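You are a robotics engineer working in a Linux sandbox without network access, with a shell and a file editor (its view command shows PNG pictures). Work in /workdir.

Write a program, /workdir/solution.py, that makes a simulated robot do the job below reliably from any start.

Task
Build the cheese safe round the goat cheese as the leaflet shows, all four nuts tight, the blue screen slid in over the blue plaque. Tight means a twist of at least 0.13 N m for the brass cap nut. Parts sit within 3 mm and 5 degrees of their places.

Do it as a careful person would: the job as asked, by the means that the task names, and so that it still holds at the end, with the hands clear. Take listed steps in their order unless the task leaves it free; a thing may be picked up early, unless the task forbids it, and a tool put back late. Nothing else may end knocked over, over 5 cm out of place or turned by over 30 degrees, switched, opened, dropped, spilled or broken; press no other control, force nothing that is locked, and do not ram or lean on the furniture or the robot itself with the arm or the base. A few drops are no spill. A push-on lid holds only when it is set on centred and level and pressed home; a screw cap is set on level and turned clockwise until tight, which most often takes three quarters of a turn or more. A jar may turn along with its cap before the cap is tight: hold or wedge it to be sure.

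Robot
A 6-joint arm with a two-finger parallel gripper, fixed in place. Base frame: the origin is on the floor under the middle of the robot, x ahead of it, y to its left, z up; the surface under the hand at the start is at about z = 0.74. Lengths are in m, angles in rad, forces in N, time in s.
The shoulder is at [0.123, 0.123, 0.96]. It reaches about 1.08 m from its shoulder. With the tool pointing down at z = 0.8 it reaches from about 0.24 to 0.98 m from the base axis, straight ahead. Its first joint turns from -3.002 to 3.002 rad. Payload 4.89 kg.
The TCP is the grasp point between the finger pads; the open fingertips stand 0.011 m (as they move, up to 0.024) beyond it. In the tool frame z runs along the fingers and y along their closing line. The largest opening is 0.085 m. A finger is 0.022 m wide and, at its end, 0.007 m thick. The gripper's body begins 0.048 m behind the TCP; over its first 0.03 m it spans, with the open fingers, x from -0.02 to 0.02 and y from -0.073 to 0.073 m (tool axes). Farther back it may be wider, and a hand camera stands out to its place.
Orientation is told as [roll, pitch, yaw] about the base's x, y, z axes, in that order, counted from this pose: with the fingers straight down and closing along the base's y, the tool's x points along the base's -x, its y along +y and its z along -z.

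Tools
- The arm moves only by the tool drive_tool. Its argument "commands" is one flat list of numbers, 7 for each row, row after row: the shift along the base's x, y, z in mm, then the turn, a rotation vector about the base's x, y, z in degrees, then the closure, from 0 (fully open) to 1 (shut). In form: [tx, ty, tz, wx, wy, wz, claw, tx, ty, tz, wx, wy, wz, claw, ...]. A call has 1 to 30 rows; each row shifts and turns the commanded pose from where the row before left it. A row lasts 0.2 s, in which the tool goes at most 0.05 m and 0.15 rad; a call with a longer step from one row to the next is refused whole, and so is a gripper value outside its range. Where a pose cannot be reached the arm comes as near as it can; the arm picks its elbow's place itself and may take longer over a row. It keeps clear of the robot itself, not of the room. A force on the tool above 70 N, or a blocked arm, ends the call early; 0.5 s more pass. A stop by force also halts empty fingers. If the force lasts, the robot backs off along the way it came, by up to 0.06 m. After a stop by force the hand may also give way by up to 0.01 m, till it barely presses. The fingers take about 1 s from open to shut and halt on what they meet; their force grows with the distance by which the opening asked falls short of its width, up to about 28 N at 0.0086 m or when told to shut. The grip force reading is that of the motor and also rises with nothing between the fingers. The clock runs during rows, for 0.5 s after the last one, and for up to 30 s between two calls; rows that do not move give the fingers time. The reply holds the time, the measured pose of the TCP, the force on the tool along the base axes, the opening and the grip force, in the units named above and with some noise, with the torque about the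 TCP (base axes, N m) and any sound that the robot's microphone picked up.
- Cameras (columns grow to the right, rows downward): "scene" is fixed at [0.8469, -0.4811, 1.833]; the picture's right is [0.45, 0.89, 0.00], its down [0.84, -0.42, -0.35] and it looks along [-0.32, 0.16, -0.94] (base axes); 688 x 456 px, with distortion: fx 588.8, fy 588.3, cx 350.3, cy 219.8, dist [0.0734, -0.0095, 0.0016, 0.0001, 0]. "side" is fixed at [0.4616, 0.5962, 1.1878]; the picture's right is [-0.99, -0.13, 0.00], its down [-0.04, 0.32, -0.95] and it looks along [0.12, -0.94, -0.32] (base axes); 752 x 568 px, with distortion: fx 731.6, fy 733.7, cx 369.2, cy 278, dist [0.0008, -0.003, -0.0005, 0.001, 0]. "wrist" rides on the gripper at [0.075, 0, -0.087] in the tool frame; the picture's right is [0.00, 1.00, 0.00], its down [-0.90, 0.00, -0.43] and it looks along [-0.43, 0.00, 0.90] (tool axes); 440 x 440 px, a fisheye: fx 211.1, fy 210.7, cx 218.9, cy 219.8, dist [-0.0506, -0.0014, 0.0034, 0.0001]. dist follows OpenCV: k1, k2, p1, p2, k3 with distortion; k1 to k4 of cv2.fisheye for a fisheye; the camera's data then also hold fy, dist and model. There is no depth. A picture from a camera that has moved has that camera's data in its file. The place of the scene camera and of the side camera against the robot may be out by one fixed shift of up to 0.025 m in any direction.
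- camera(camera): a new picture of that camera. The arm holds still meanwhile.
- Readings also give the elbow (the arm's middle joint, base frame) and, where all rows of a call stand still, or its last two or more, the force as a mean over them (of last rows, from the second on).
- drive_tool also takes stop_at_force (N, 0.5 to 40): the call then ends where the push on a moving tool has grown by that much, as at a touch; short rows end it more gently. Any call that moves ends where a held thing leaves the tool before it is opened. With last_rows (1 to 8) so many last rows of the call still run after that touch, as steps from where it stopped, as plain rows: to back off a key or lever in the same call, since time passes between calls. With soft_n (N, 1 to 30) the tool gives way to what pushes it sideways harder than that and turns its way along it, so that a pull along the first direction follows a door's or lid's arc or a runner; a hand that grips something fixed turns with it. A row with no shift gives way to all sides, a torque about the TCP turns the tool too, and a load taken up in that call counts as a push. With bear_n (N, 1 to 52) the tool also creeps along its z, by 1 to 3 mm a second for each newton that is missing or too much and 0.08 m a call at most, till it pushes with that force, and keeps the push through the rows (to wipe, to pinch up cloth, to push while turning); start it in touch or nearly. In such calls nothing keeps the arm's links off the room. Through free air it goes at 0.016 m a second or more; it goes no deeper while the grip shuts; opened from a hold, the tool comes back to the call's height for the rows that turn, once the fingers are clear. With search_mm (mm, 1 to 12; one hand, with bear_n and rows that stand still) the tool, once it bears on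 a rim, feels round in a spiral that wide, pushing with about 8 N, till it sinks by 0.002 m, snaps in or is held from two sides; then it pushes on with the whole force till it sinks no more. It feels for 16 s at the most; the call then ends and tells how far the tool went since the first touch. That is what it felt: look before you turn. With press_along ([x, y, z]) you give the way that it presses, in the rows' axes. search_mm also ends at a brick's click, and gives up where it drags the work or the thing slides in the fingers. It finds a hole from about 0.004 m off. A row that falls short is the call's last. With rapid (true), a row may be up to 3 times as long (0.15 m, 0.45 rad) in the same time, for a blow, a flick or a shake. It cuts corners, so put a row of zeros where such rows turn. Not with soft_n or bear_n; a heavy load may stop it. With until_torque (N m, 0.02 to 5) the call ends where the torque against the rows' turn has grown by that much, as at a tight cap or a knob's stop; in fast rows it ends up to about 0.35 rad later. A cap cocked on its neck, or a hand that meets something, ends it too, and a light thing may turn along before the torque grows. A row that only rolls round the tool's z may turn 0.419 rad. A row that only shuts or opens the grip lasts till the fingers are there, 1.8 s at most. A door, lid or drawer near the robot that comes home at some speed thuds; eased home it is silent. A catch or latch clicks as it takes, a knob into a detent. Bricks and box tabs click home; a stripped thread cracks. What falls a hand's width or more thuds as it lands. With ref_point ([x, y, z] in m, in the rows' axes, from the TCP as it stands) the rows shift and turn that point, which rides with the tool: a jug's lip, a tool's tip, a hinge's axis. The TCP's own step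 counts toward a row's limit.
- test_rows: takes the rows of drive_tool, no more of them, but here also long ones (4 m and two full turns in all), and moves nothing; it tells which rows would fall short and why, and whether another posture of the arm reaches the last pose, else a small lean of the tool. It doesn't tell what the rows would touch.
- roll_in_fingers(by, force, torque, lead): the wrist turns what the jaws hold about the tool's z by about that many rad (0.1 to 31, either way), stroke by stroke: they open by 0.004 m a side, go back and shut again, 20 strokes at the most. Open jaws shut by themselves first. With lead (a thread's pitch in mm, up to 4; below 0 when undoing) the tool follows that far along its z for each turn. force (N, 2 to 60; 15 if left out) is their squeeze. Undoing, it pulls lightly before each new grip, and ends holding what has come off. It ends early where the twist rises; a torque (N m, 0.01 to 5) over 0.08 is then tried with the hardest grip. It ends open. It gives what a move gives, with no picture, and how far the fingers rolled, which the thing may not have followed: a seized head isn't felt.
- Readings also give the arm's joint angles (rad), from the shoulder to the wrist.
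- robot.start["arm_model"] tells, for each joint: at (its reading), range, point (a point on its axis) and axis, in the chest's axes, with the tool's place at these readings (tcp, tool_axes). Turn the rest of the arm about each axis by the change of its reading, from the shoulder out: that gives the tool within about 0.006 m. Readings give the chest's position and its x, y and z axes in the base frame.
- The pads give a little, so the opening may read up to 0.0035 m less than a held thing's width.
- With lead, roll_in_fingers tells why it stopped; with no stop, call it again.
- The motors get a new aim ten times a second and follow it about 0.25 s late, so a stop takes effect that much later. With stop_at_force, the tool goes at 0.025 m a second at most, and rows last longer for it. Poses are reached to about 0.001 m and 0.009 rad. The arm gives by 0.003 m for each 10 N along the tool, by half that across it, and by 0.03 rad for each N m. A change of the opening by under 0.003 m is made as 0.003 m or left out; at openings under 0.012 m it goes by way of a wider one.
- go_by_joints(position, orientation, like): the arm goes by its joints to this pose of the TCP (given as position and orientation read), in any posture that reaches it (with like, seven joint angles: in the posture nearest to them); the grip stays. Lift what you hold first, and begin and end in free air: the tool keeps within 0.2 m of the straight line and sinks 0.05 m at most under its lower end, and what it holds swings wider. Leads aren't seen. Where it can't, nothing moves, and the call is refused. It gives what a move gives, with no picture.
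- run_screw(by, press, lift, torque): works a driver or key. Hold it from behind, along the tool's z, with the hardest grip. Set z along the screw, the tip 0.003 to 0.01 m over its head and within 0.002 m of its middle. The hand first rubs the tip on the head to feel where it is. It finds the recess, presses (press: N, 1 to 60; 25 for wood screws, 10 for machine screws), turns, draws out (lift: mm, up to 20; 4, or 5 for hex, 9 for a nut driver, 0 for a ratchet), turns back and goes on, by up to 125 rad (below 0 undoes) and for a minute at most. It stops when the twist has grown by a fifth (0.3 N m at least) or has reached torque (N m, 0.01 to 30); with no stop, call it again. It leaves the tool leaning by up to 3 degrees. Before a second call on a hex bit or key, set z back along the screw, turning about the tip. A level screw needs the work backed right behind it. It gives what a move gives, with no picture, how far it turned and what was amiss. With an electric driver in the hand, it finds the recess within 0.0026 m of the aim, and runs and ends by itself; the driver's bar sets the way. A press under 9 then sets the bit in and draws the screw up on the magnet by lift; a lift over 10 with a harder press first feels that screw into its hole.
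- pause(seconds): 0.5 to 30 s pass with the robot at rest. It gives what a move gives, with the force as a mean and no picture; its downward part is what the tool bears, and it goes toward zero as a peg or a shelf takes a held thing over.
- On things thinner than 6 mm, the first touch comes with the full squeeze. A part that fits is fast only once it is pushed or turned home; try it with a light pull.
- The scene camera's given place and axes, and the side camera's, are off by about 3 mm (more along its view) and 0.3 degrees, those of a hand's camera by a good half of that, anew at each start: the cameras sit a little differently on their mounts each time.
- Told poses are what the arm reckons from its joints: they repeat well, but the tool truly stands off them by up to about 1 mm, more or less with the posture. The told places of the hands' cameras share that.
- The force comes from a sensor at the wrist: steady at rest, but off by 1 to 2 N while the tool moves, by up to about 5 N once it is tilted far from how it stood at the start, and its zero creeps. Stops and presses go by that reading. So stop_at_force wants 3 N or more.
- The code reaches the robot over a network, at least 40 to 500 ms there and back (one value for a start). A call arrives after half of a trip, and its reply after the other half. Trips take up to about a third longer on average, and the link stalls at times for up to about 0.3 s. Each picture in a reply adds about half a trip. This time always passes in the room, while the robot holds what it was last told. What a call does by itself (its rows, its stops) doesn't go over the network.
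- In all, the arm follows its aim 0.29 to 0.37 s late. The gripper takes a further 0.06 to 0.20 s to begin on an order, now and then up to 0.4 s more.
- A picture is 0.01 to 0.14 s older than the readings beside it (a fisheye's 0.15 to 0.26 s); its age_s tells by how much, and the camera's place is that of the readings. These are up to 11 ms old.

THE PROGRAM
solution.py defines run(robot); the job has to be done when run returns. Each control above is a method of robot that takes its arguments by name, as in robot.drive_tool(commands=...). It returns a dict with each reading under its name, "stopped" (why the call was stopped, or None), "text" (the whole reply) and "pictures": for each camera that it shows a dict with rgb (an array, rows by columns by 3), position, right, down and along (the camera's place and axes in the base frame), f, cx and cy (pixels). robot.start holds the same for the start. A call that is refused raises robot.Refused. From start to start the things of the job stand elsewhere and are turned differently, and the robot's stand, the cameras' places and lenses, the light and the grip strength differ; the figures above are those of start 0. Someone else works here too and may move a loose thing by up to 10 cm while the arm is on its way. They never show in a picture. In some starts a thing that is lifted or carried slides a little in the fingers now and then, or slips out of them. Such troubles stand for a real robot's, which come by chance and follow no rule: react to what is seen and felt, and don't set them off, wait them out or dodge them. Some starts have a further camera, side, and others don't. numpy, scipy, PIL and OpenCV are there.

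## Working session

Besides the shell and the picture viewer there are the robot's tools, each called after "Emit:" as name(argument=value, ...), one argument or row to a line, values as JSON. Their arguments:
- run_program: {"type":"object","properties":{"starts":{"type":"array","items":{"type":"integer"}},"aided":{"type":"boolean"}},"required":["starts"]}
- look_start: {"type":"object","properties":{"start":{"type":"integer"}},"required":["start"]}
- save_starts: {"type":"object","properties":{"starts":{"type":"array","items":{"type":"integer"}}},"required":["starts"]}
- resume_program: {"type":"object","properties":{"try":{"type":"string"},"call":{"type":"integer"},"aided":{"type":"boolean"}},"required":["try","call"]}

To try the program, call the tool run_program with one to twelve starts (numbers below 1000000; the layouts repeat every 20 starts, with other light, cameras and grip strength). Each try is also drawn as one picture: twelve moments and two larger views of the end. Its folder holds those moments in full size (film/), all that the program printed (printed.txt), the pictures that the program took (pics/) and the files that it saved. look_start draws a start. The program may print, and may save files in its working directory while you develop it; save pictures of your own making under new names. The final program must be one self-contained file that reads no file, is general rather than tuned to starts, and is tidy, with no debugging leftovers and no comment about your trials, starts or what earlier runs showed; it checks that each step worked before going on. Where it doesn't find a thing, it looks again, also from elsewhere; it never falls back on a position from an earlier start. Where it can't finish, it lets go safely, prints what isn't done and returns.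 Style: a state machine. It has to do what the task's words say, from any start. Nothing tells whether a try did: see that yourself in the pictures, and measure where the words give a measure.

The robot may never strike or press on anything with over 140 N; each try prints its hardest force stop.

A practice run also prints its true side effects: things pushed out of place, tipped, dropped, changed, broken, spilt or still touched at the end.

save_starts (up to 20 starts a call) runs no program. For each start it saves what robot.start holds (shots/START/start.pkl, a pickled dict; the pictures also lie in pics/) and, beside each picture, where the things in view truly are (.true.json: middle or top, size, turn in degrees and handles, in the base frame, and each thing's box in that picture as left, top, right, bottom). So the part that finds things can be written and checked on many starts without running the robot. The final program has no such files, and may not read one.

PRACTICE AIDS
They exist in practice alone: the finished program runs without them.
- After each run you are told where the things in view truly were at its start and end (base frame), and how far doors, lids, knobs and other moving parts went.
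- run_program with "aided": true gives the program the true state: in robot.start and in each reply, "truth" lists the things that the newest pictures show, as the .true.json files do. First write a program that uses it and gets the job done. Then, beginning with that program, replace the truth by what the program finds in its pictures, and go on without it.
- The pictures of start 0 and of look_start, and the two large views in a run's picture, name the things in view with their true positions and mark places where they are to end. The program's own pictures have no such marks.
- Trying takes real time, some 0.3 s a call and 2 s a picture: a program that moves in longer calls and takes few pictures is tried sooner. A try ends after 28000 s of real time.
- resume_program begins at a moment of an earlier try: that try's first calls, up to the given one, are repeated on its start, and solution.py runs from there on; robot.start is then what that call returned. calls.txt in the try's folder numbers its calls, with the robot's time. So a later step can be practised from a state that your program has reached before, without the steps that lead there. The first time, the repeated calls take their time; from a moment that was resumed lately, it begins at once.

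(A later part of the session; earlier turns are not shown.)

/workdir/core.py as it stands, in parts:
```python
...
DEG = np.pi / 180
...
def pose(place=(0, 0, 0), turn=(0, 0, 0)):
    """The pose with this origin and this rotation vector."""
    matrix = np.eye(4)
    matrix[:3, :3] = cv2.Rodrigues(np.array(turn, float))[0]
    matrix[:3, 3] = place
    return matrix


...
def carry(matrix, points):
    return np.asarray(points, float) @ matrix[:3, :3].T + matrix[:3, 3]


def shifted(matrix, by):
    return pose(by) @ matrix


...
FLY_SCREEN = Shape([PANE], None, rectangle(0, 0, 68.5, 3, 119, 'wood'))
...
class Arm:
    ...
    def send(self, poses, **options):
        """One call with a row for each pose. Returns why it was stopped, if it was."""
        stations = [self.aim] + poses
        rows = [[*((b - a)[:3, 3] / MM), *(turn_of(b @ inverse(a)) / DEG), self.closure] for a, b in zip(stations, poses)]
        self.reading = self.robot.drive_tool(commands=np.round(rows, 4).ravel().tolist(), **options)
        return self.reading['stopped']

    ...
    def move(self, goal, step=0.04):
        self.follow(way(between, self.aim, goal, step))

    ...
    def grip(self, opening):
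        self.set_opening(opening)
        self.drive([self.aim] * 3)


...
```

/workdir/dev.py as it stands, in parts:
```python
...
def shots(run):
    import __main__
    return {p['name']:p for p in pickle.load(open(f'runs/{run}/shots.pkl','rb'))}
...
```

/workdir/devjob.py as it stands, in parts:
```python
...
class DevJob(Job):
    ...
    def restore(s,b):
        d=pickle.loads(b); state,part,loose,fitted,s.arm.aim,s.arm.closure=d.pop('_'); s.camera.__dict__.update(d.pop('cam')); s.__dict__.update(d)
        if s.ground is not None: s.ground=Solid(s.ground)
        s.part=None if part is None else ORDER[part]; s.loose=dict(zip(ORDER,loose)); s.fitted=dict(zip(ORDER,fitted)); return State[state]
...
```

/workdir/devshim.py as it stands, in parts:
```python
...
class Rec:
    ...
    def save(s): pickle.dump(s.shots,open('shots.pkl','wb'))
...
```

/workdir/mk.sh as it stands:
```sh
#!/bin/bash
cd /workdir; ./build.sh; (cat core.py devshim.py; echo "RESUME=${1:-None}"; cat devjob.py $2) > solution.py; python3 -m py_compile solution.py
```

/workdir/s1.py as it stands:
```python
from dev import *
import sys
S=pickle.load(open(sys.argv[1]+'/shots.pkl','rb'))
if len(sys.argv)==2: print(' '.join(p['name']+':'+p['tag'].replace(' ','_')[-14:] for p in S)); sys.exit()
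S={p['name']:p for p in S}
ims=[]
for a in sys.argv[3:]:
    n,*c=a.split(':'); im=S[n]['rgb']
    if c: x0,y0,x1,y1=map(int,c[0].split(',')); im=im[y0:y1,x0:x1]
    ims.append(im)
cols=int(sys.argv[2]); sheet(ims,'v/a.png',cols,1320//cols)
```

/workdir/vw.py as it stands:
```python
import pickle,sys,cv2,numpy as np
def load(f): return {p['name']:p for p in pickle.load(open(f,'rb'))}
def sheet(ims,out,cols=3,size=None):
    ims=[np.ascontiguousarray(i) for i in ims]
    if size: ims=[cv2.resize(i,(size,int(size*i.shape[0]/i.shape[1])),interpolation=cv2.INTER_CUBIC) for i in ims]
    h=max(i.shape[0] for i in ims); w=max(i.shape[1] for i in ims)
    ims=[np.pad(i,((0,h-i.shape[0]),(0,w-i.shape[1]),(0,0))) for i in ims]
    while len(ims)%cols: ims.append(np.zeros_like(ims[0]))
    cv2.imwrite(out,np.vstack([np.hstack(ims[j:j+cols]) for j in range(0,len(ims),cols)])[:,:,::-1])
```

View /workdir/runs/023_start17/film.png

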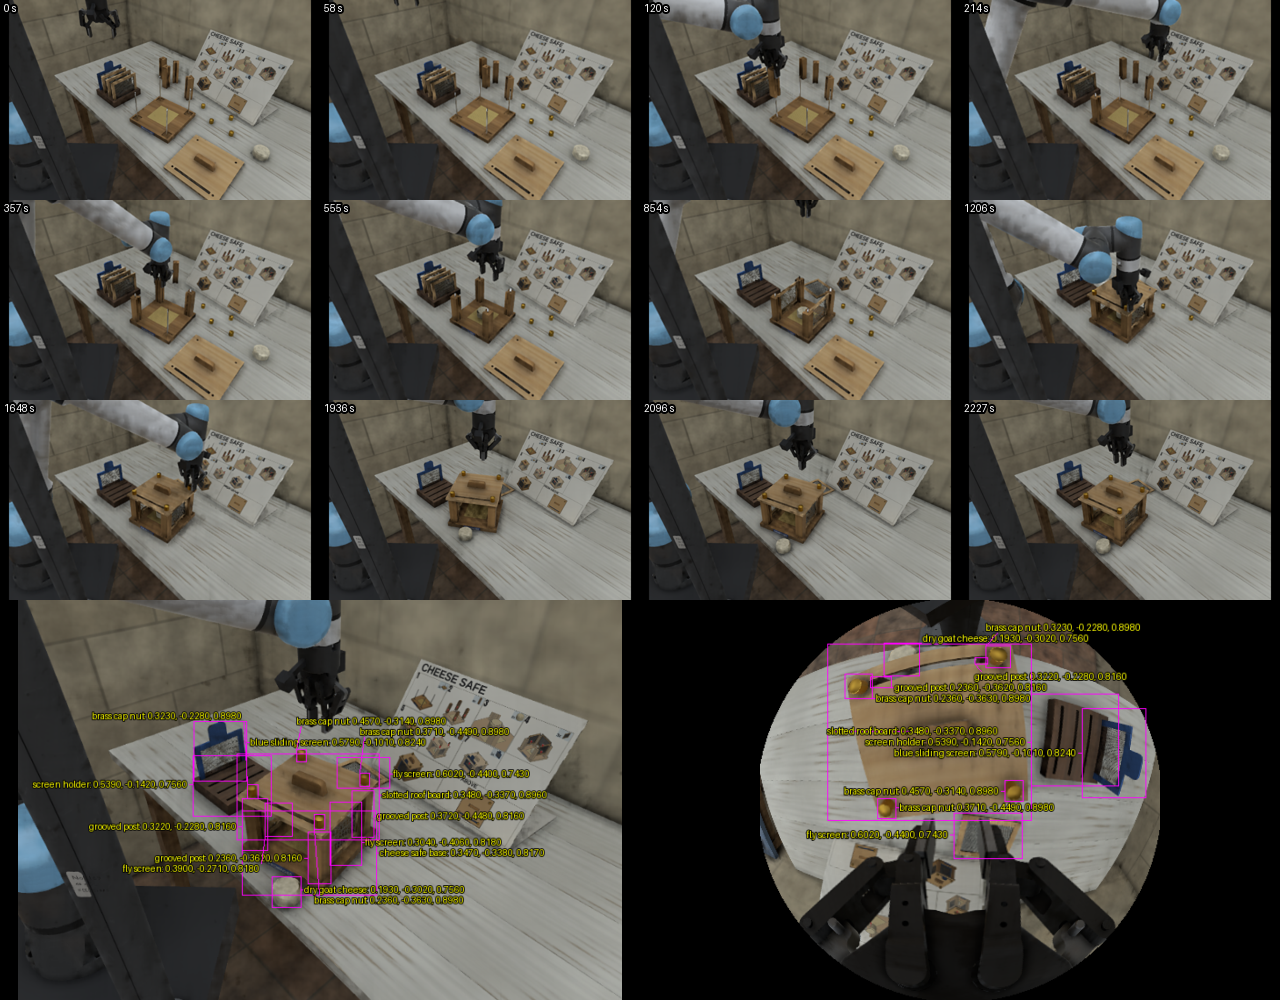

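```bash
cd /workdir && L=runs/023_start17/log.txt; awk '/^== ALIGN:cheese/{f=1} f{print} /^== LOCATE:cheese/&&f&&n++>0{exit}' $L | cut -c1-170 | head -50; echo ......; awk '/#30[0-9] /{f=1} f{print} /#339/{exit}' $L | cut -c1-190
```

```text
== ALIGN:cheese call 201 t 472
  #202 drive 22 z 969.1 F [-0.4, -0.4, -1.2] w 52.9 8.0 
   track #203 0.95 [0.02 0.28 0.  ] true-est [ 0.74 -0.61]
  #204 drive 2 z 969.1 F [-0.2, -0.4, -1.2] w 52.9 7.7 
  #205 drive 30 3.5 z 879.0 F [0.5, 0.0, -0.7] w 52.9 8.0 
  #206 drive 30 3.5 z 788.9 F [0.4, 0.0, -0.6] w 52.9 8.2 
  #207 drive 1 3.5 z 786.4 F [0.5, -0.3, -0.7] w 52.9 7.8 
   track #208 0.86 [-0.3   0.24  0.  ] true-est [ 0.37 -0.72]
  #209 drive 2 z 787.4 F [0.2, 0.0, -1.2] w 52.9 7.2 
== INSERT:cheese call 209 t 495
  #210 drive 10 3.5 z 783.0 F [0.2, 0.2, -0.3] w 52.9 7.9 stopped in row 8: touch
   lower cheese -0.1
== RELEASE:cheese call 210 t 497
  #211 drive 3 z 783.0 F [0.24, 0.02, -0.48] w 64.4 0.2 
  #212 drive 7 z 822.8 F [0.2, 0.1, -0.9] w 64.4 0.1 
== VERIFY:cheese call 212 t 501
  #213 drive 13 z 999.3 F [0.1, -0.2, -0.6] w 64.4 0.0 
   track #214 0.94 [ 0.53 -0.36  0.  ] true-est [ 0.97 -0.49]
   seen cheese #214 [0.46] None true [1.   0.42 0.63]
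  #215 drive 2 z 999.3 F [-0.2, -0.4, -0.6] w 64.4 0.1 
   track #216 0.93 [-0.13 -0.25  0.  ] true-est [ 1.1  -0.74]
   seen cheese #216 [0.6] None true [1.27 0.36 0.63]
  #217 drive 16 z 999.2 F [0.1, -0.5, -0.6] w 64.4 0.0 
   track #218 0.93 [-0.18  0.15  0.  ] true-est [ 0.87 -0.8 ]
   seen cheese #218 [0.58] None true [1.18 0.14 0.63]
  #219 drive 28 z 999.2 F [0.3, -0.2, -0.4] w 64.4 0.1 
   track #220 0.91 [-0.06 -0.2   0.  ] true-est [ 1.01 -0.97]
   seen cheese #220 [0.56] None true [1.39 0.14 0.63]
   RETRY cheese VERIFY -> SURVEY #220 it is not on its seat
== SURVEY:cheese call 220 t 517
  #221 drive 21 z 1119.7 F [0.3, -0.5, -0.8] w 64.4 0.0 
  #223 drive 12 z 1118.9 F [0.3, -0.4, -1.0] w 64.4 0.0 
  #225 drive 12 z 1119.8 F [0.2, -0.1, -0.6] w 64.4 0.1 
   stock [0, 1, 3, 1, 4, 1] True
== CHOOSE:cheese call 226 t 529
== LOCATE:cheese call 226 t 529
  #227 drive 30 z 968.4 F [0.1, -0.5, -0.4] w 64.4 0.0 
  #228 drive 3 z 964.0 F [0.3, -0.6, -0.4] w 64.4 0.1 
   RETRY cheese LOCATE -> SURVEY #229 it is not where it was
== SURVEY:cheese call 229 t 539
  #230 drive 17 z 1118.7 F [0.5, -0.2, -0.8] w 64.4 0.1 
  #232 drive 12 z 1118.9 F [0.5, 0.2, -0.6] w 64.4 0.0 
  #234 drive 12 z 1119.0 F [0.9, -0.3, -0.7] w 64.4 0.1 
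   stock [0, 1, 3, 1, 4, 1] True
== CHOOSE:cheese call 235 t 550
== LOCATE:cheese call 235 t 550
......
  #300 drive 2 3.5 z 882.4 F [0.0, -1.2, -0.3] w 5.9 19.3 
  #301 drive 12 3.5 z 875.9 F [-0.1, -0.7, 0.2] w 5.9 19.3 stopped in row 9: touch
   lower fly screen 0.1
== RELEASE:fly screen call 301 t 679
  #302 drive 3 z 875.9 F [-0.08, -0.65, 0.02] w 18.1 0.2 
  #303 drive 7 z 915.6 F [0.3, -0.7, -1.1] w 18.1 0.0 
== VERIFY:fly screen call 303 t 683
  #304 drive 8 z 999.5 F [-0.3, -0.5, -1.0] w 18.1 0.0 
   track #305 0.84 [ 0.55 -0.32  0.  ] true-est [ 1.21 -0.57]
   seen fly screen #305 [0.95, 0.92, 0.6, 0.5] (0.0 -0.0 -0.8 | -0 0 8) true [1.42 1.17 1.38]
== CHOOSE:fly screen call 305 t 685
== LOCATE:fly screen call 305 t 685
  #306 drive 12 z 964.2 F [0.0, -0.7, -0.3] w 18.1 0.1 
== APPROACH:fly screen call 307 t 689
  #308 drive 11 z 906.8 F [-0.1, -0.2, 0.2] w 18.1 0.0 
  #310 drive 9 6 z 862.8 F [0.1, -0.9, -0.2] w 18.1 0.0 
== GRASP:fly screen call 310 t 695
  #311 drive 3 z 862.8 F [-0.03, -0.81, -0.17] w 5.9 19.4 
== LIFT:fly screen call 312 t 697
  #313 drive 7 z 897.4 F [-0.4, -1.0, -1.2] w 5.9 19.8 
== ALIGN:fly screen call 314 t 699
  #315 drive 23 z 1097.5 F [0.4, -0.2, -0.8] w 5.9 19.7 
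   SCREEN OFF #316 [2.74 0.63 3.03] 4
   track #316 0.82 [-0.35 -0.67  0.  ] true-est [ 1.56 -1.24]
  #317 drive 2 z 1097.3 F [0.1, -0.6, -1.0] w 5.9 19.4 
  #318 drive 30 3.5 z 1011.0 F [-0.4, -0.7, -0.2] w 5.9 20.1 
  #319 drive 3 3.5 z 1001.8 F [-0.5, -0.5, -0.7] w 5.9 19.7 
   SCREEN OFF #320 [2.49 0.74 2.62] 4
   track #320 0.78 [0.6  0.32 0.  ] true-est [ 1.64 -0.56]
  #321 drive 2 z 1000.9 F [-0.1, -0.5, -1.0] w 5.9 19.8 
== SLIDE_IN:fly screen call 321 t 716
  #322 drive 23 3.5 z 994.9 F [-0.2, -0.7, 0.1] w 5.9 20.4 stopped in row 10: touch
   lower fly screen 119.0
   RETRY fly screen SLIDE_IN -> PARK #322 it does not go in
== PARK:fly screen call 322 t 718
  #323 drive 21 z 937.5 F [0.1, -0.5, -0.8] w 5.9 20.0 
  #324 drive 30 4 z 858.0 F [0.3, -1.1, -0.1] w 5.9 20.2 stopped in row 30: touch
  #325 drive 28 9 [0, 0, -1] z 856.9 F [-1.1, -1.2, 7.2] w 5.9 20.2 
  #326 drive 28 9 [0, 0, -1] z 843.9 F [-0.6, 1.3, 5.8] w 5.9 20.1 
  #327 drive 28 9 [0, 0, -1] z 833.0 F [-2.4, -3.8, 8.8] w 5.9 19.4 
  #328 drive 17 9 [0, 0, -1] z 834.3 F [2.5, 3.6, 9.7] w 5.9 19.6 
  #329 drive 17 9 [0, 0, -1] z 834.0 F [1.2, 2.4, 7.5] w 5.9 19.4 
  #330 drive 17 9 [0, 0, -1] z 834.4 F [2.3, 3.5, 8.6] w 5.9 20.0 
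  #331 drive 3 z 834.4 F [0.34, 0.07, -0.5] w 18.9 0.0 
== SQUARE_UP:fly screen call 331 t 764
  #332 drive 14 z 852.8 F [-0.2, -0.4, -0.8] w 18.9 0.0 
  #334 drive 2 z 858.0 F [-0.2, -1.0, -0.8] w 18.9 0.0 
== GRASP:fly screen call 334 t 769
   NOTE lying true-est [ 16.82 -34.46 -55.62] 90 -142.0 -120
  #335 drive 3 z 858.0 F [-0.25, -0.72, -0.7] w 0.0 17.1 
  #336 drive 3 z 858.0 F [-0.21, -0.69, -0.69] w 18.9 0.0 
  #337 drive 7 z 898.0 F [0.0, -0.5, -1.1] w 18.9 0.0 
   RETRY fly screen GRASP -> LOCATE #337 the fingers missed it
== LOCATE:fly screen call 337 t 775
  #338 drive 7 z 963.9 F [0.4, 0.1, -0.5] w 18.9 0.1 
   RETRY fly screen LOCATE -> SURVEY #339 it is not where it was
```

```bash
cd /workdir && L=runs/023_start17/log.txt; awk '/#49[4-9] /{f=1} f{print} /#524/{exit}' $L | cut -c1-260
```

```text
   track #494 0.79 [-0.82 -0.44  0.  ] true-est [-0.32 -2.12]
  #495 drive 2 z 963.7 F [0.7, 0.7, -0.9] w 18.9 20.9 
  #496 drive 13 3.5 z 926.0 F [0.7, 0.6, -0.7] w 18.9 20.7 
   track #497 0.85 [0.46 0.51 0.  ] true-est [-0.47 -1.45]
== INSERT:nut call 497 t 1578
  #498 drive 2 3.5 z 920.7 F [0.6, 0.9, -0.8] w 18.9 20.7 
  #499 drive 13 3.5 z 919.2 F [0.0, 0.3, -0.9] w 18.5 20.8 stopped in row 4: touch
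   lower nut 6.3
== RELEASE:nut call 499 t 1581
  #500 drive 3 z 919.5 F [0.59, 0.2, -0.83] w 28.5 0.0 
== FASTEN:nut call 500 t 1583
  #501 drive 2 z 918.7 F [1.1, 0.3, -0.2] w 28.5 0.1 
  #502 drive 2 z 918.0 F [0.6, 0.6, -0.3] w 28.5 0.0 
  #503 roll_  24 15 0.22 0.8 z 916.9 F [0.77, 0.61, -0.85] w 28.5 0.1 fingers rolled: 18.5 | strokes: 7
  #504 roll_  24 15 0.22 0.8 z 915.5 F [1.16, 0.29, -0.61] w 28.5 0.0 fingers rolled: 15.708 | strokes: 6
  #505 roll_  24 15 0.22 0.8 z 914.8 F [1.1, 0.63, -0.93] w 28.5 0.1 fingers rolled: 12.566 | strokes: 7
  #506 roll_  24 15 0.22 0.8 z 914.8 F [1.17, 0.59, -0.75] w 28.5 0.2 fingers rolled: 15.708 | strokes: 6
  #507 roll_  24 15 0.22 0.8 z 915.1 F [0.76, 0.21, -1.21] w 28.5 0.0 fingers rolled: 15.708 | strokes: 7
  #508 drive 3 z 915.1 F [0.85, 0.17, -1.21] w 28.5 0.1 
  #509 drive 7 z 954.9 F [1.1, 0.5, -1.3] w 28.5 0.0 
== VERIFY:nut call 509 t 1912
  #510 drive 9 z 999.3 F [0.8, 0.2, -1.4] w 28.5 0.0 
   track #511 0.91 [-0.84  0.05  0.  ] true-est [ 0.   -2.11]
   seen nut #511 [0.84] (0.2 -0.2 3.7 | 0 0 -0) true [ 1.39 -0.83  2.38]
   RETRY nut VERIFY -> LOCATE #511 it is not home
== LOCATE:nut call 511 t 1915
  #512 drive 26 z 964.2 F [0.8, 0.6, -1.3] w 28.5 0.2 
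== APPROACH:nut call 513 t 1921
  #514 drive 7 z 952.1 F [0.7, 0.4, -0.7] w 36.3 0.1 
  #516 drive 7 6 z 917.6 F [0.8, 0.7, -0.7] w 36.3 0.1 
== GRASP:nut call 516 t 1927
  #517 drive 3 z 917.9 F [0.57, -1.4, -0.72] w 18.9 20.7 
== LIFT:nut call 518 t 1928
  #519 drive 7 z 953.0 F [0.7, 1.6, -11.1] w 18.9 20.6 
   MISS nut LIFT #520 (-0.0 0.0 0.0 | 0 0 0) True true-est (array([-0.99,  0.75,  5.32]), 8)
== ALIGN:nut call 520 t 1931
  #521 drive 3 z 962.4 F [0.8, 2.2, -11.7] w 18.9 20.9 
   MISS nut ALIGN #522 (-0.0 0.0 0.0 | 0 0 0) True true-est (array([-1.54,  0.51,  5.81]), 10)
   track #522 0.19 [0. 0. 0.] true-est [  3.   -16.11]
  #523 drive 13 z 1054.2 F [0.9, 0.4, -1.1] w 0.0 17.3 stopped in row 11: the held thing left the tool; the commanded pose is now the measured one
   RETRY nut ALIGN -> RECOVER #523 stopped in row 11: the held thing left the tool; the commanded pose is now the measured one
   DROP nut from [ 367.25 -372.08  286.98] origin [ 384.85 -478.43] base [ 366.   -366.89] t 7.2
   NOW []
== RECOVER:nut call 524 t 1936
  #525 drive 3 z 1054.4 F [0.74, -0.07, -1.48] w 30.0 0.1 
  #526 drive 7 z 1094.2 F [1.3, 0.3, -1.2] w 30.0 0.0 
  #527 drive 17 z 1058.9 F [0.9, 0.2, -0.7] w 30.0 0.1 
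   track #528 0.29 [0. 0. 0.] true-est [33.   22.89]
== CHOOSE:nut call 528 t 1944
== LOCATE:nut call 528 t 1944
  #529 drive 12 z 964.5 F [0.7, 0.3, -0.5] w 30.0 0.0 
   RETRY nut LOCATE -> SURVEY #530 it is not where it was
== SURVEY:nut call 530 t 1948
  #531 drive 15 z 1119.1 F [0.7, 0.0, -1.2] w 30.0 0.0 
  #533 drive 12 z 1119.5 F [1.1, 0.3, -1.2] w 30.0 0.0 
  #535 drive 12 z 1118.9 F [1.1, 0.4, -0.8] w 30.0 0.0 
   stock [0, 0, 0, 0, 1, 1] True
== CHOOSE:nut call 536 t 1958
== LOCATE:nut call 536 t 1958
  #537 drive 12 z 964.3 F [0.8, 0.5, -0.5] w 30.0 0.1 
== APPROACH:nut call 538 t 1962
  #539 drive 8 z 946.5 F [1.3, 0.5, -1.0] w 35.9 0.1 
  #541 drive 7 6 z 912.3 F [1.2, 0.4, -1.0] w 35.9 0.0 
== GRASP:nut call 541 t 1968
  #542 drive 3 z 912.4 F [1.11, 0.4, -0.66] w 18.5 20.8 
== LIFT:nut call 543 t 1970
  #544 drive 7 z 946.3 F [-0.5, 1.5, -11.0] w 18.5 20.5 
== ALIGN:nut call 545 t 1972
  #546 drive 3 z 963.6 F [2.2, -0.6, -8.6] w 18.1 20.8 
   MISS nut ALIGN #547 (-0.0 0.0 -0.0 | 0 0 0) True true-est (array([ 2.92,  0.39, -0.02]), 12)
   track #547 0.17 [0. 0. 0.] true-est [ 12.51 -12.56]
  #548 drive 12 z 1057.4 F [1.2, 0.1, -1.1] w 0.0 17.0 stopped in row 11: the held thing left the tool; the commanded pose is now the measured one
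   RETRY nut ALIGN -> RECOVER #548 stopped in row 11: the held thing left the tool; the commanded pose is now the measured one
   DROP nut from [ 399.53 -345.28  290.15] origin [ 464.17 -437.68] base [ 398.49 -342.44] t 7.0
   NOW []
== RECOVER:nut call 549 t 1977
  #550 drive 3 z 1057.4 F [1.29, 0.31, -1.08] w 30.0 0.2 
  #551 drive 7 z 1097.6 F [0.6, 0.4, -1.8] w 30.0 0.1 
  #552 drive 12 z 1059.2 F [1.3, 0.5, -1.0] w 30.0 0.1 
   track #553 0.33 [0. 0. 0.] true-est [ 6.51 21.44]
== CHOOSE:nut call 553 t 1984
== LOCATE:nut call 553 t 1984
  #554 drive 7 z 963.9 F [0.9, 0.1, -1.1] w 30.0 0.0 
   RETRY nut LOCATE -> SURVEY #555 it is not where it was
== SURVEY:nut call 555 t 1987
  #556 drive 13 z 1118.8 F [0.7, -0.1, -1.3] w 30.0 0.1 
  #558 drive 12 z 1118.6 F [0.9, 0.7, -1.4] w 30.0 0.0 
  #560 drive 12 z 1119.3 F [1.1, 0.5, -1.0] w 30.0 0.0 
   stock [0, 0, 0, 0, 1, 1] True
== CHOOSE:nut call 561 t 1998
== LOCATE:nut call 561 t 1998
  #562 drive 14 z 963.2 F [0.7, 0.0, -1.1] w 30.0 0.0 
== APPROACH:nut call 563 t 2002
  #564 drive 8 z 946.3 F [1.1, 0.8, -0.6] w 35.9 0.0 
  #566 drive 7 6 z 913.1 F [1.1, 0.6, -0.9] w 35.9 0.1 
== GRASP:nut call 566 t 2008
  #567 drive 3 z 913.2 F [0.25, -0.02, -0.53] w 18.9 20.8 
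== LIFT:nut call 568 t 2010
  #569 drive 7 z 947.6 F [-0.4, 2.1, -11.0] w 18.9 20.8 
== ALIGN:nut call 570 t 2012
  #571 drive 3 z 964.6 F [1.4, 0.5, -9.4] w 18.9 20.3 
   track #572 0.22 [0. 0. 0.] true-est [ 12.05 -12.3 ]
  #573 drive 8 z 1058.9 F [0.8, 0.6, -1.0] w 0.0 16.7 stopped in row 8: the held thing left the tool; the commanded pose is now the measured one
   RETRY nut ALIGN -> RECOVER #573 stopped in row 8: the held thing left the tool; the commanded pose is now the measured one
   DROP nut from [ 404.65 -318.81  290.82] origin [ 486.24 -401.46] base [ 404.95 -319.7 ] t 6.5
   NOW []
== RECOVER:nut call 574 t 2016
  #575 drive 3 z 1059.0 F [0.69, 0.36, -1.14] w 30.0 0.0 
  #576 drive 7 z 1099.3 F [0.7, 0.7, -1.3] w 30.0 0.0 
  #577 drive 16 z 1059.1 F [0.6, 0.6, -0.5] w 30.0 0.0 
   track #578 0.27 [0. 0. 0.] true-est [-29.95  -8.3 ]
== CHOOSE:nut call 578 t 2024
== LOCATE:nut call 578 t 2024
  #579 drive 12 z 963.6 F [0.6, 0.5, -1.6] w 30.0 0.0 
   RETRY nut LOCATE -> SURVEY #580 it is not where it was
== SURVEY:nut call 580 t 2028
  #581 drive 11 z 1119.3 F [1.1, 0.0, -1.3] w 30.0 0.1 
  #583 drive 12 z 1118.9 F [1.1, 0.6, -0.5] w 30.0 0.1 
  #585 drive 12 z 1119.0 F [1.1, 0.3, -1.2] w 30.0 0.1 
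   stock [0, 0, 0, 0, 1, 1] True
== CHOOSE:nut call 586 t 2038
== LOCATE:nut call 586 t 2038
  #587 drive 14 z 963.4 F [0.4, 0.3, -1.2] w 30.0 0.1 
== APPROACH:nut call 588 t 2042
  #589 drive 7 z 946.0 F [0.9, 0.2, -0.4] w 35.9 0.1 
  #591 drive 7 6 z 912.5 F [1.0, -0.2, -0.5] w 35.9 0.1 
== GRASP:nut call 591 t 2048
  #592 drive 3 z 912.7 F [1.23, 0.07, -0.43] w 18.5 21.1 
== LIFT:nut call 593 t 2050
  #594 drive 7 z 947.6 F [0.5, 1.8, -10.7] w 18.1 20.9 
== ALIGN:nut call 595 t 2053
  #596 drive 3 z 964.8 F [1.4, -2.1, -8.0] w 18.1 20.7 
   track #597 0.24 [0. 0. 0.] true-est [  7.95 -15.99]
  #598 drive 8 z 1058.3 F [0.7, 0.2, -1.3] w 0.0 16.9 stopped in row 8: the held thing left the tool; the commanded pose is now the measured one
   RETRY nut ALIGN -> RECOVER #598 stopped in row 8: the held thing left the tool; the commanded pose is now the measured one
   DROP nut from [ 374.16 -324.92  290.59] origin [ 427.37 -429.47] base [ 375.05 -326.01] t 6.5
   NOW []
== RECOVER:nut call 599 t 2057
  #600 drive 3 z 1058.2 F [0.99, 0.3, -1.15] w 30.0 0.2 
  #601 drive 7 z 1098.1 F [1.1, 0.3, -1.6] w 30.0 0.0 
  #602 drive 14 z 1058.6 F [0.8, 0.3, -0.4] w 30.0 0.0 
   track #603 0.31 [0. 0. 0.] true-est [-32.05  -2.99]
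== CHOOSE:nut call 603 t 2064
== LOCATE:nut call 603 t 2064
  #604 drive 7 z 964.0 F [1.4, 0.1, -0.8] w 30.0 0.1 
   RETRY nut LOCATE -> SURVEY #605 it is not where it was
== SURVEY:nut call 605 t 2067
  #606 drive 12 z 1118.8 F [0.5, 0.0, -1.1] w 30.0 0.0 
  #608 drive 12 z 1118.5 F [1.0, 0.1, -1.1] w 30.0 0.1 
  #610 drive 12 z 1118.4 F [1.4, 0.2, -1.2] w 30.0 0.0 
   stock [0, 0, 0, 0, 1, 1] True
== CHOOSE:nut call 611 t 2077
== LOCATE:nut call 611 t 2077
  #612 drive 11 z 964.4 F [0.6, 0.2, -0.8] w 30.0 0.0 
== APPROACH:nut call 613 t 2081
  #614 drive 9 z 946.7 F [1.1, 0.4, -1.0] w 35.9 0.0 
  #616 drive 7 6 z 912.3 F [1.0, 0.3, -0.8] w 35.9 0.0 
== GRASP:nut call 616 t 2087
  #617 drive 3 z 912.5 F [2.34, 0.35, -0.44] w 18.9 21.0 
== LIFT:nut call 618 t 2089
  #619 drive 7 z 947.6 F [0.6, 1.8, -11.6] w 18.9 20.9 
== ALIGN:nut call 620 t 2092
  #621 drive 3 z 963.7 F [1.4, 0.5, -9.5] w 18.9 20.5 
   track #622 0.19 [0. 0. 0.] true-est [  0.41 -18.  ]
  #623 drive 11 z 1024.2 F [1.2, 0.2, -1.2] w 0.0 16.8 stopped in row 7: the held thing left the tool; the commanded pose is now the measured one
   RETRY nut ALIGN -> RECOVER #623 stopped in row 7: the held thing left the tool; the commanded pose is now the measured one
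   DROP nut from [ 350.4  -367.45  256.95] origin [ 355.71 -442.15] base [ 343.59 -328.  ] t 6.3
   NOW []
== RECOVER:nut call 624 t 2096
  #625 drive 3 z 1024.3 F [1.24, 0.17, -1.15] w 30.0 0.2 
  #626 drive 7 z 1064.6 F [0.9, 0.0, -1.5] w 30.0 0.0 
  #627 drive 12 z 1059.0 F [1.0, -0.1, -1.3] w 30.0 0.2 
   track #628 0.37 [0. 0. 0.] true-est [14.41 -2.  ]
== CHOOSE:nut call 628 t 2103
== LOCATE:nut call 628 t 2103
  #629 drive 11 z 964.0 F [0.5, 0.5, -0.5] w 30.0 0.1 
   RETRY nut LOCATE -> SURVEY #630 it is not where it was
== SURVEY:nut call 630 t 2107
  #631 drive 15 z 1118.5 F [0.8, 0.0, -1.1] w 30.0 0.0 
  #633 drive 12 z 1118.5 F [1.4, 0.6, -1.2] w 30.0 0.0 
  #635 drive 12 z 1118.8 F [1.2, 0.6, -1.2] w 30.0 0.1 
   stock [0, 0, 0, 0, 1, 1] True
== CHOOSE:nut call 636 t 2118
== LOCATE:nut call 636 t 2118
  #637 drive 10 z 963.6 F [0.6, -0.2, -1.1] w 30.0 0.0 
== APPROACH:nut call 638 t 2121
  #639 drive 7 z 946.4 F [0.9, 0.7, -0.3] w 35.9 0.1 
  #641 drive 7 6 z 911.9 F [1.3, 0.1, -1.0] w 35.9 0.1 
== GRASP:nut call 641 t 2127
  #642 drive 3 z 912.2 F [-0.49, -0.52, -0.78] w 18.9 21.2 
== LIFT:nut call 643 t 2129
  #644 drive 7 z 947.5 F [0.8, 1.2, -10.9] w 18.9 20.5 
== ALIGN:nut call 645 t 2131
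  #646 drive 7 z 962.7 F [1.1, 0.0, -1.0] w 0.0 17.1 stopped in row 5: the held thing left the tool; the commanded pose is now the measured one
   RETRY nut ALIGN -> RECOVER #646 stopped in row 5: the held thing left the tool; the commanded pose is now the measured one
   DROP nut from [ 394.08 -436.53  195.33] origin [ 394.44 -437.08] base [ 357.84 -328.39] t 4.2
   NOW [([0.411, -0.456, 0.898], 0)]
== RECOVER:nut call 647 t 2133
  #648 drive 3 z 962.8 F [1.09, 0.28, -1.05] w 30.0 0.1 
  #649 drive 7 z 1002.6 F [1.0, 0.0, -1.8] w 30.0 0.0 
  #650 drive 7 z 1058.7 F [0.6, -0.2, -1.0] w 30.0 0.2 
   track #651 0.36 [0. 0. 0.] true-est [ 11.16 -22.61]
== CHOOSE:nut call 651 t 2139
== LOCATE:nut call 651 t 2139
  #652 drive 8 z 963.6 F [0.5, 1.0, -0.7] w 30.0 0.1 
   RETRY nut LOCATE -> SURVEY #653 it is not where it was
== SURVEY:nut call 653 t 2142
  #654 drive 14 z 1119.8 F [0.9, 0.1, -1.5] w 30.0 0.1 
  #656 drive 12 z 1119.3 F [1.1, 0.8, -1.3] w 30.0 0.0 
  #658 drive 12 z 1119.7 F [1.2, 0.6, -1.1] w 30.0 0.1 
   stock [0, 0, 0, 0, 1, 1] True
== CHOOSE:nut call 659 t 2153
== LOCATE:nut call 659 t 2153
  #660 drive 12 z 964.2 F [0.5, 0.0, -1.0] w 30.0 0.0 
== APPROACH:nut call 661 t 2157
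  #662 drive 7 z 946.5 F [0.9, 0.2, -0.8] w 35.9 0.0 
  #664 drive 7 6 z 911.9 F [0.7, 0.0, -0.7] w 35.9 0.0 
== GRASP:nut call 664 t 2163
  #665 drive 3 z 912.1 F [0.94, 0.62, -0.64] w 18.9 21.4 
== LIFT:nut call 666 t 2165
  #667 drive 7 z 946.9 F [0.3, 2.0, -11.1] w 18.9 20.5 
== ALIGN:nut call 668 t 2167
  #669 drive 7 z 964.1 F [1.6, -2.2, -7.1] w 18.1 20.9 
   track #670 0.24 [0. 0. 0.] true-est [  4.77 -17.27]
  #671 drive 8 z 1057.9 F [1.0, 0.0, -0.3] w 0.0 17.0 heard: thud | stopped in row 8: the held thing left the tool; the commanded pose is now the measured one
   RETRY nut ALIGN -> RECOVER #671 stopped in row 8: the held thing left the tool; the commanded pose is now the measured one
   DROP nut from [ 369.89 -348.34  290.92] origin [ 410.83 -456.89] base [ 369.23 -349.73] t 7.6
   NOW []
== RECOVER:nut call 672 t 2172
  #673 drive 3 z 1058.0 F [1.05, 0.14, -0.58] w 30.0 0.2 
  #674 drive 7 z 1098.1 F [1.1, 0.3, -1.3] w 30.0 0.0 
  #675 drive 12 z 1059.1 F [1.0, 0.4, -0.8] w 30.0 0.1 
   track #676 0.27 [0. 0. 0.] true-est [14.77 10.73]
== CHOOSE:nut call 676 t 2180
== LOCATE:nut call 676 t 2180
  #677 drive 11 z 964.2 F [0.9, 0.5, -0.9] w 30.0 0.0 
   RETRY nut LOCATE -> SURVEY #678 it is not where it was
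== SURVEY:nut call 678 t 2183
  #679 drive 12 z 1119.2 F [0.4, 0.1, -1.1] w 30.0 0.0 
  #681 drive 12 z 1118.7 F [1.1, 0.8, -1.0] w 30.0 0.0 
  #683 drive 12 z 1119.3 F [1.4, 0.3, -0.7] w 30.0 0.1 
   stock [0, 0, 0, 0, 1, 1] True
== CHOOSE:nut call 684 t 2193
== LOCATE:nut call 684 t 2193
  #685 drive 14 z 964.1 F [1.0, 0.1, -0.3] w 30.0 0.0 
== APPROACH:nut call 686 t 2198
  #687 drive 8 z 946.3 F [0.9, 0.0, -0.5] w 35.9 0.0 
  #689 drive 7 6 z 913.2 F [0.6, 0.2, -0.4] w 35.9 0.1 
== GRASP:nut call 689 t 2204
  #690 drive 3 z 913.2 F [0.66, 0.3, -0.2] w 18.5 21.5 
== LIFT:nut call 691 t 2206
  #692 drive 7 z 947.9 F [-0.3, 1.6, -11.2] w 18.5 20.6 
== ALIGN:nut call 693 t 2208
  #694 drive 7 z 965.0 F [1.8, -2.0, -6.9] w 18.9 20.4 
   track #695 0.23 [0. 0. 0.] true-est [ 12.25 -12.74]
  #696 drive 8 z 1057.6 F [1.2, 0.4, -1.1] w 0.0 17.0 stopped in row 8: the held thing left the tool; the commanded pose is now the measured one
   RETRY nut ALIGN -> RECOVER #696 stopped in row 8: the held thing left the tool; the commanded pose is now the measured one
   DROP nut from [ 383.51 -336.    289.65] origin [ 452.36 -431.14] base [ 383.75 -337.26] t 7.2
   NOW []
== RECOVER:nut call 697 t 2213
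  #698 drive 3 z 1058.0 F [0.99, 0.23, -1.02] w 30.0 0.1 
  #699 drive 7 z 1097.6 F [0.8, -0.1, -1.0] w 30.0 0.0 
  #700 drive 17 z 1058.7 F [1.1, 0.4, -0.1] w 30.0 0.1 
   track #701 0.28 [0. 0. 0.] true-est [-36.75  -0.74]
== CHOOSE:nut call 701 t 2222
== LOCATE:nut call 701 t 2222
  #702 drive 9 z 964.3 F [1.2, 0.5, -0.5] w 30.0 0.1 
   RETRY nut LOCATE -> SURVEY #703 it is not where it was
== GIVE_UP:nut call 703 t 2224
  #704 drive 8 z 1013.8 F [0.8, 0.6, -0.8] w 30.0 0.0 
```

```bash
cd /workdir && L=runs/023_start17/log.txt; grep -E "roll_|FASTEN|seen nut|lower nut|seen roof|lower roof" $L | cut -c1-230; echo; grep -hE "roll_" runs/020_start[6-9]/log.txt | cut -c1-200 | head -24; grep -n "roll" runs/023_start17/calls.txt | tail -5 | cut -c1-300
```

```text
   lower roof 2.5
   seen roof #404 [0.82, 0.82, 0.39, 0.31] (0.0 0.2 1.1 | 0 0 -5) true [0.1  0.84 1.38]
   lower nut 6.6
== FASTEN:nut call 422 t 935
  #424 roll_  24 15 0.22 0.8 z 917.3 F [0.22, -0.56, -0.69] w 28.5 0.1 fingers rolled: 18.326 | strokes: 7
  #425 roll_  24 15 0.22 0.8 z 915.4 F [0.95, -0.33, -0.73] w 28.5 0.2 fingers rolled: 15.708 | strokes: 6
  #426 roll_  24 15 0.22 0.8 z 915.3 F [0.31, -0.13, -1.1] w 28.5 0.1 fingers rolled: 7.034 | strokes: 5 | stopped: the twist at the wrist rose to the torque asked for
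   seen nut #430 [0.62] (-0.1 -0.4 -0.8 | 0 -0 -0) true [ 1.26 -0.44  2.38]
   lower nut 5.9
== FASTEN:nut call 448 t 1141
  #450 roll_  24 15 0.22 0.8 z 916.3 F [0.59, 0.58, -1.01] w 28.5 0.0 fingers rolled: 18.326 | strokes: 7
  #451 roll_  24 15 0.22 0.8 z 916.1 F [0.79, 0.55, -1.09] w 28.5 0.1 fingers rolled: 15.708 | strokes: 6
  #452 roll_  24 15 0.22 0.8 z 916.2 F [1.06, 0.63, -0.8] w 28.5 0.0 fingers rolled: 11.851 | strokes: 6 | stopped: the twist at the wrist rose to the torque asked for
   seen nut #456 [0.93] (0.4 0.0 1.6 | 0 0 -0) true [0.76 0.63 2.38]
   lower nut 6.5
== FASTEN:nut call 474 t 1363
  #477 roll_  24 15 0.22 0.8 z 916.9 F [1.42, 0.4, -1.11] w 28.5 0.1 fingers rolled: 18.326 | strokes: 7
  #478 roll_  24 15 0.22 0.8 z 917.0 F [0.88, 0.31, -0.28] w 28.5 0.1 fingers rolled: 15.708 | strokes: 6
  #479 roll_  24 15 0.22 0.8 z 916.7 F [0.89, 0.18, -0.78] w 28.1 0.1 fingers rolled: 7.627 | strokes: 6 | stopped: the twist at the wrist rose to the torque asked for
   seen nut #483 [0.71] (0.3 -0.3 1.9 | 0 0 0) true [ 0.72 -0.34  2.38]
   lower nut 6.3
== FASTEN:nut call 500 t 1583
  #503 roll_  24 15 0.22 0.8 z 916.9 F [0.77, 0.61, -0.85] w 28.5 0.1 fingers rolled: 18.5 | strokes: 7
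  #504 roll_  24 15 0.22 0.8 z 915.5 F [1.16, 0.29, -0.61] w 28.5 0.0 fingers rolled: 15.708 | strokes: 6
  #505 roll_  24 15 0.22 0.8 z 914.8 F [1.1, 0.63, -0.93] w 28.5 0.1 fingers rolled: 12.566 | strokes: 7
  #506 roll_  24 15 0.22 0.8 z 914.8 F [1.17, 0.59, -0.75] w 28.5 0.2 fingers rolled: 15.708 | strokes: 6
  #507 roll_  24 15 0.22 0.8 z 915.1 F [0.76, 0.21, -1.21] w 28.5 0.0 fingers rolled: 15.708 | strokes: 7
   seen nut #511 [0.84] (0.2 -0.2 3.7 | 0 0 -0) true [ 1.39 -0.83  2.38]

  #265 roll_  24 15 0.22 0.8 z 916.6 F [-0.49, 0.45, 0.58] w 28.3 0.0 fingers rolled: 18.326 | strokes: 7
  #266 roll_  24 15 0.22 0.8 z 916.0 F [0.46, 0.13, 0.39] w 28.3 0.0 fingers rolled: 15.708 | strokes: 6
  #267 roll_  24 15 0.22 0.8 z 915.7 F [0.4, 0.31, 0.77] w 28.3 0.0 fingers rolled: 10.489 | strokes: 7
  #268 roll_  24 15 0.22 0.8 z 914.9 F [0.66, 0.28, -0.1] w 28.3 0.0 fingers rolled: 6.213 | strokes: 7
  #269 roll_  24 15 0.22 0.8 z 915.3 F [0.28, 0.18, -0.23] w 28.8 0.0 fingers rolled: 3.543 | strokes: 5 | stopped: the twist at the wrist rose to the torque asked for
  #291 roll_  24 15 0.22 0.8 z 919.2 F [0.16, 0.55, 0.43] w 28.3 0.1 fingers rolled: 18.326 | strokes: 7
  #292 roll_  24 15 0.22 0.8 z 918.1 F [0.02, 0.24, 0.5] w 28.3 0.1 fingers rolled: 15.708 | strokes: 6
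  #293 roll_  24 15 0.22 0.8 z 917.8 F [0.44, 0.17, -0.17] w 28.3 0.1 fingers rolled: 15.708 | strokes: 6
  #294 roll_  24 15 0.22 0.8 z 916.6 F [0.49, 0.65, 0.57] w 28.3 0.0 fingers rolled: 15.708 | strokes: 6
  #295 roll_  24 15 0.22 0.8 z 916.4 F [0.17, -0.27, -0.09] w 28.8 0.0 fingers rolled: 9.215 | strokes: 8 | stopped: the twist at the wrist rose to the torque asked for
  #345 roll_  24 15 0.22 0.8 z 919.7 F [0.65, 0.35, 0.71] w 0.0 18.1 fingers rolled: 0.0 | strokes: 0 | stopped: the jaws are shut, and hold nothing
  #346 roll_  24 15 0.22 0.8 z 919.7 F [0.67, 0.32, 0.75] w 0.0 18.3 fingers rolled: 0.0 | strokes: 0 | stopped: the jaws are shut, and hold nothing
  #347 roll_  24 15 0.22 0.8 z 919.7 F [0.67, 0.35, 0.76] w 0.0 18.9 fingers rolled: 0.0 | strokes: 0 | stopped: the jaws are shut, and hold nothing
  #348 roll_  24 15 0.22 0.8 z 919.7 F [0.68, 0.36, 0.73] w 0.0 19.0 fingers rolled: 0.0 | strokes: 0 | stopped: the jaws are shut, and hold nothing
  #349 roll_  24 15 0.22 0.8 z 919.7 F [0.71, 0.36, 0.73] w 0.0 19.1 fingers rolled: 0.0 | strokes: 0 | stopped: the jaws are shut, and hold nothing
  #350 roll_  24 15 0.22 0.8 z 919.7 F [0.69, 0.35, 0.71] w 0.0 18.8 fingers rolled: 0.0 | strokes: 0 | stopped: the jaws are shut, and hold nothing
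  #351 roll_  24 15 0.22 0.8 z 919.7 F [0.7, 0.35, 0.68] w 0.0 19.1 fingers rolled: 0.0 | strokes: 0 | stopped: the jaws are shut, and hold nothing
  #352 roll_  24 15 0.22 0.8 z 919.7 F [0.72, 0.38, 0.69] w 0.0 19.1 fingers rolled: 0.0 | strokes: 0 | stopped: the jaws are shut, and hold nothing
  #353 roll_  24 15 0.22 0.8 z 919.7 F [0.7, 0.38, 0.67] w 0.0 18.6 fingers rolled: 0.0 | strokes: 0 | stopped: the jaws are shut, and hold nothing
  #354 roll_  24 15 0.22 0.8 z 919.7 F [0.68, 0.38, 0.66] w 0.0 18.8 fingers rolled: 0.0 | strokes: 0 | stopped: the jaws are shut, and hold nothing
  #355 roll_  24 15 0.22 0.8 z 919.7 F [0.71, 0.38, 0.67] w 0.0 18.9 fingers rolled: 0.0 | strokes: 0 | stopped: the jaws are shut, and hold nothing
  #356 roll_  24 15 0.22 0.8 z 919.7 F [0.69, 0.36, 0.63] w 0.0 18.8 fingers rolled: 0.0 | strokes: 0 | stopped: the jaws are shut, and hold nothing
  #357 roll_  24 15 0.22 0.8 z 919.7 F [0.66, 0.35, 0.59] w 0.0 18.7 fingers rolled: 0.0 | strokes: 0 | stopped: the jaws are shut, and hold nothing
  #358 roll_  24 15 0.22 0.8 z 919.7 F [0.66, 0.33, 0.61] w 0.0 18.4 fingers rolled: 0.0 | strokes: 0 | stopped: the jaws are shut, and hold nothing
503:503 1647.8 s roll_in_fingers
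504:504 1708.5 s roll_in_fingers
505:505 1770.3 s roll_in_fingers
506:506 1837.6 s roll_in_fingers
507:507 1908.4 s roll_in_fingers
```

```bash
cd /workdir && python3 s1.py runs/023_start17 4 214:100,60,340,300 216:100,60,340,300 312 316 320 333 339 511
```

```text
(no output)
```

View /workdir/v/a.png

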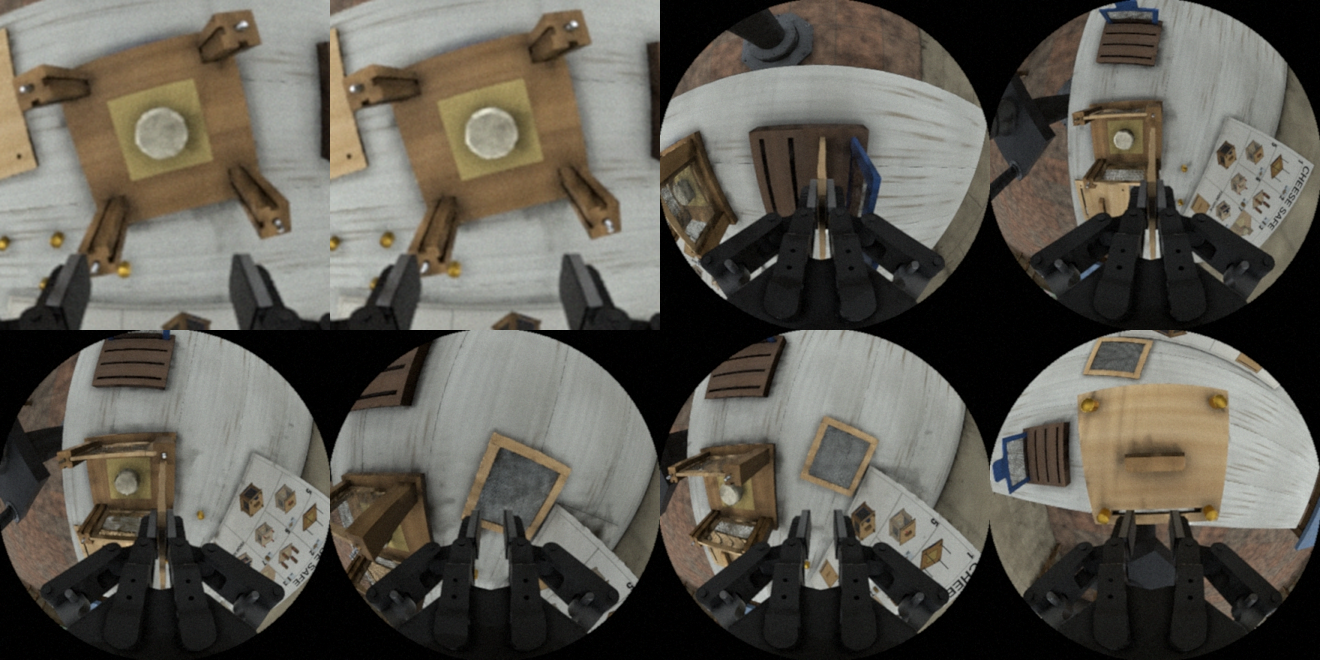

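```bash
cd /workdir && cat > x_twist.py <<'E'
def run(robot):
    R=Rec(robot); R.states={}; job=DevJob(R); R.n=505
    job.restore(pickle.load(open('/workdir/runs/023_start17/states.pkl','rb'))[500]); arm=job.arm; arm.aim=arm.told
    def sweep(tag,n=14,st=3):
        a0=arm.aim.copy(); t0=R.pause(seconds=0.5)['ft_torque']
        arm.grip(0); out=[]
        print(tag,'zero',t0,'grip',arm.reading['gripper_width'],arm.reading['gripper_force'],'F',arm.reading['force'],'T',arm.reading['ft_torque'])
        for k in range(n):
            g=arm.aim@pose(turn=(0,0,st*DEG)); arm.send([g]); arm.aim=g; out.append(arm.reading['ft_torque'][2]-t0[2])
        print('   ',np.round(out,3),'F',arm.reading['force'])
        arm.grip(0.028); arm.move(a0)
    sweep('as is')
    sweep('again',10,8)
    arm.move(shifted(arm.aim,(0,0,0.002))); sweep('2 up',8,5)
    arm.move(shifted(arm.aim,(0,0,-0.004))); sweep('2 down',8,5)
    arm.move(shifted(arm.aim,(0,-0.002,0.002))); sweep('centred',8,5)
    for t,f in ((0.22,15),(0.22,30),(0.18,15)):
        r=R.roll_in_fingers(by=4,force=f,torque=t,lead=0.8); print(t,f,r['text'].split('chest axes')[-1][50:],r['time'])
    R.save()
E
./mk.sh None x_twist.py; python3 - <<'E'
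from dev import *
import glob
for run in sorted(glob.glob('runs/019*')+glob.glob('runs/020*')+glob.glob('runs/023*')):
    S=shots(run[5:]); row=[]; gf=0
    for n,p in S.items():
        if p.get('part')=='fly screen' and p.get('held') is not None and abs(p['held'][0,3])>0.02:
            c=carry(p['tool']@p['held'],FLY_SCREEN.middle)
            t=[x for x in p['read'].get('truth',[]) if x['name']=='fly screen']
            if not t: continue
            x=min(t,key=lambda x:np.linalg.norm(x['centre']-c)); e=p['tool'][:3,:3].T@(x['centre']-c)*1000; gf=p['last']['gripper_force']
            row.append('%s %s %d'%(p['tag'][0],e[[0,2]].round(0),x['tilt']))
    print(run[5:],gf,' | '.join(row[:6]))
E
grep -h "seen cheese" runs/022*/log.txt | awk '{print $4}' | tr '\n' ' '; for d in runs/022*; do grep -m1 -A1 "== GRASP:post" $d/log.txt | tail -1 | awk '{printf "%s ",$NF}'; done
```

```text
019_start0 25.8 P [5. 0.] 9 | L [0. 1.] 0 | A [-0.  0.] 0 | A [0. 0.] 0
019_start1 42.4 P [-2.  1.] 6 | L [ 0. -0.] 0 | A [1. 2.] 2 | A [1. 2.] 2 | I [1. 2.] 2 | I [2. 2.] 3
019_start3 32.4 L [ 1. -0.] 0 | A [3. 3.] 4 | A [6. 7.] 7 | A [6. 7.] 7 | P [5. 7.] 7 | P [-2. -0.] 6
019_start4 40.9 L [ 3. 18.] 13 | A [ 3. 19.] 13 | P [ 2. 18.] 13 | P [-3. -1.] 6
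020_start10 35.6 L [-0. -1.] 0 | A [-0. -1.] 0 | A [-1. -1.] 0
020_start11 35.7 L [-1.  1.] 0 | A [-1.  0.] 0 | A [-1.  1.] 0
020_start4 40.9 L [-1. -2.] 0 | A [1. 2.] 4 | A [1. 2.] 4 | S [1. 3.] 4 | S [0. 2.] 4 | S [1. 2.] 4
020_start5 19.6 L [-0. -1.] 0 | A [ 0. -0.] 0 | A [ 1. -0.] 0
020_start6 21.1 L [ 0. -0.] 0 | A [-0. -0.] 0 | A [-0. -0.] 0
020_start7 41.5 L [-0.  0.] 0 | A [-0.  0.] 0 | A [-1. -1.] 0
020_start8 29.4 L [-1.  0.] 0 | A [1. 0.] 0 | A [1. 0.] 0
020_start9 19.6 L [ 0. -1.] 0 | A [-0. -1.] 0 | A [-1. -1.] 0
023_start17 19.7 L [-0. -1.] 0 | A [3. 3.] 4 | A [2. 3.] 4
[0.66] [0.56] [0.64] [0.86] [0.68] [0.66] [0.56] [0.52] [0.62] [0.7] [0.64] [0.72] [0.72] 31.3 37.2 36.9 30.1 39.3 20.7 42.6 22.8 38.8 20.2 
```

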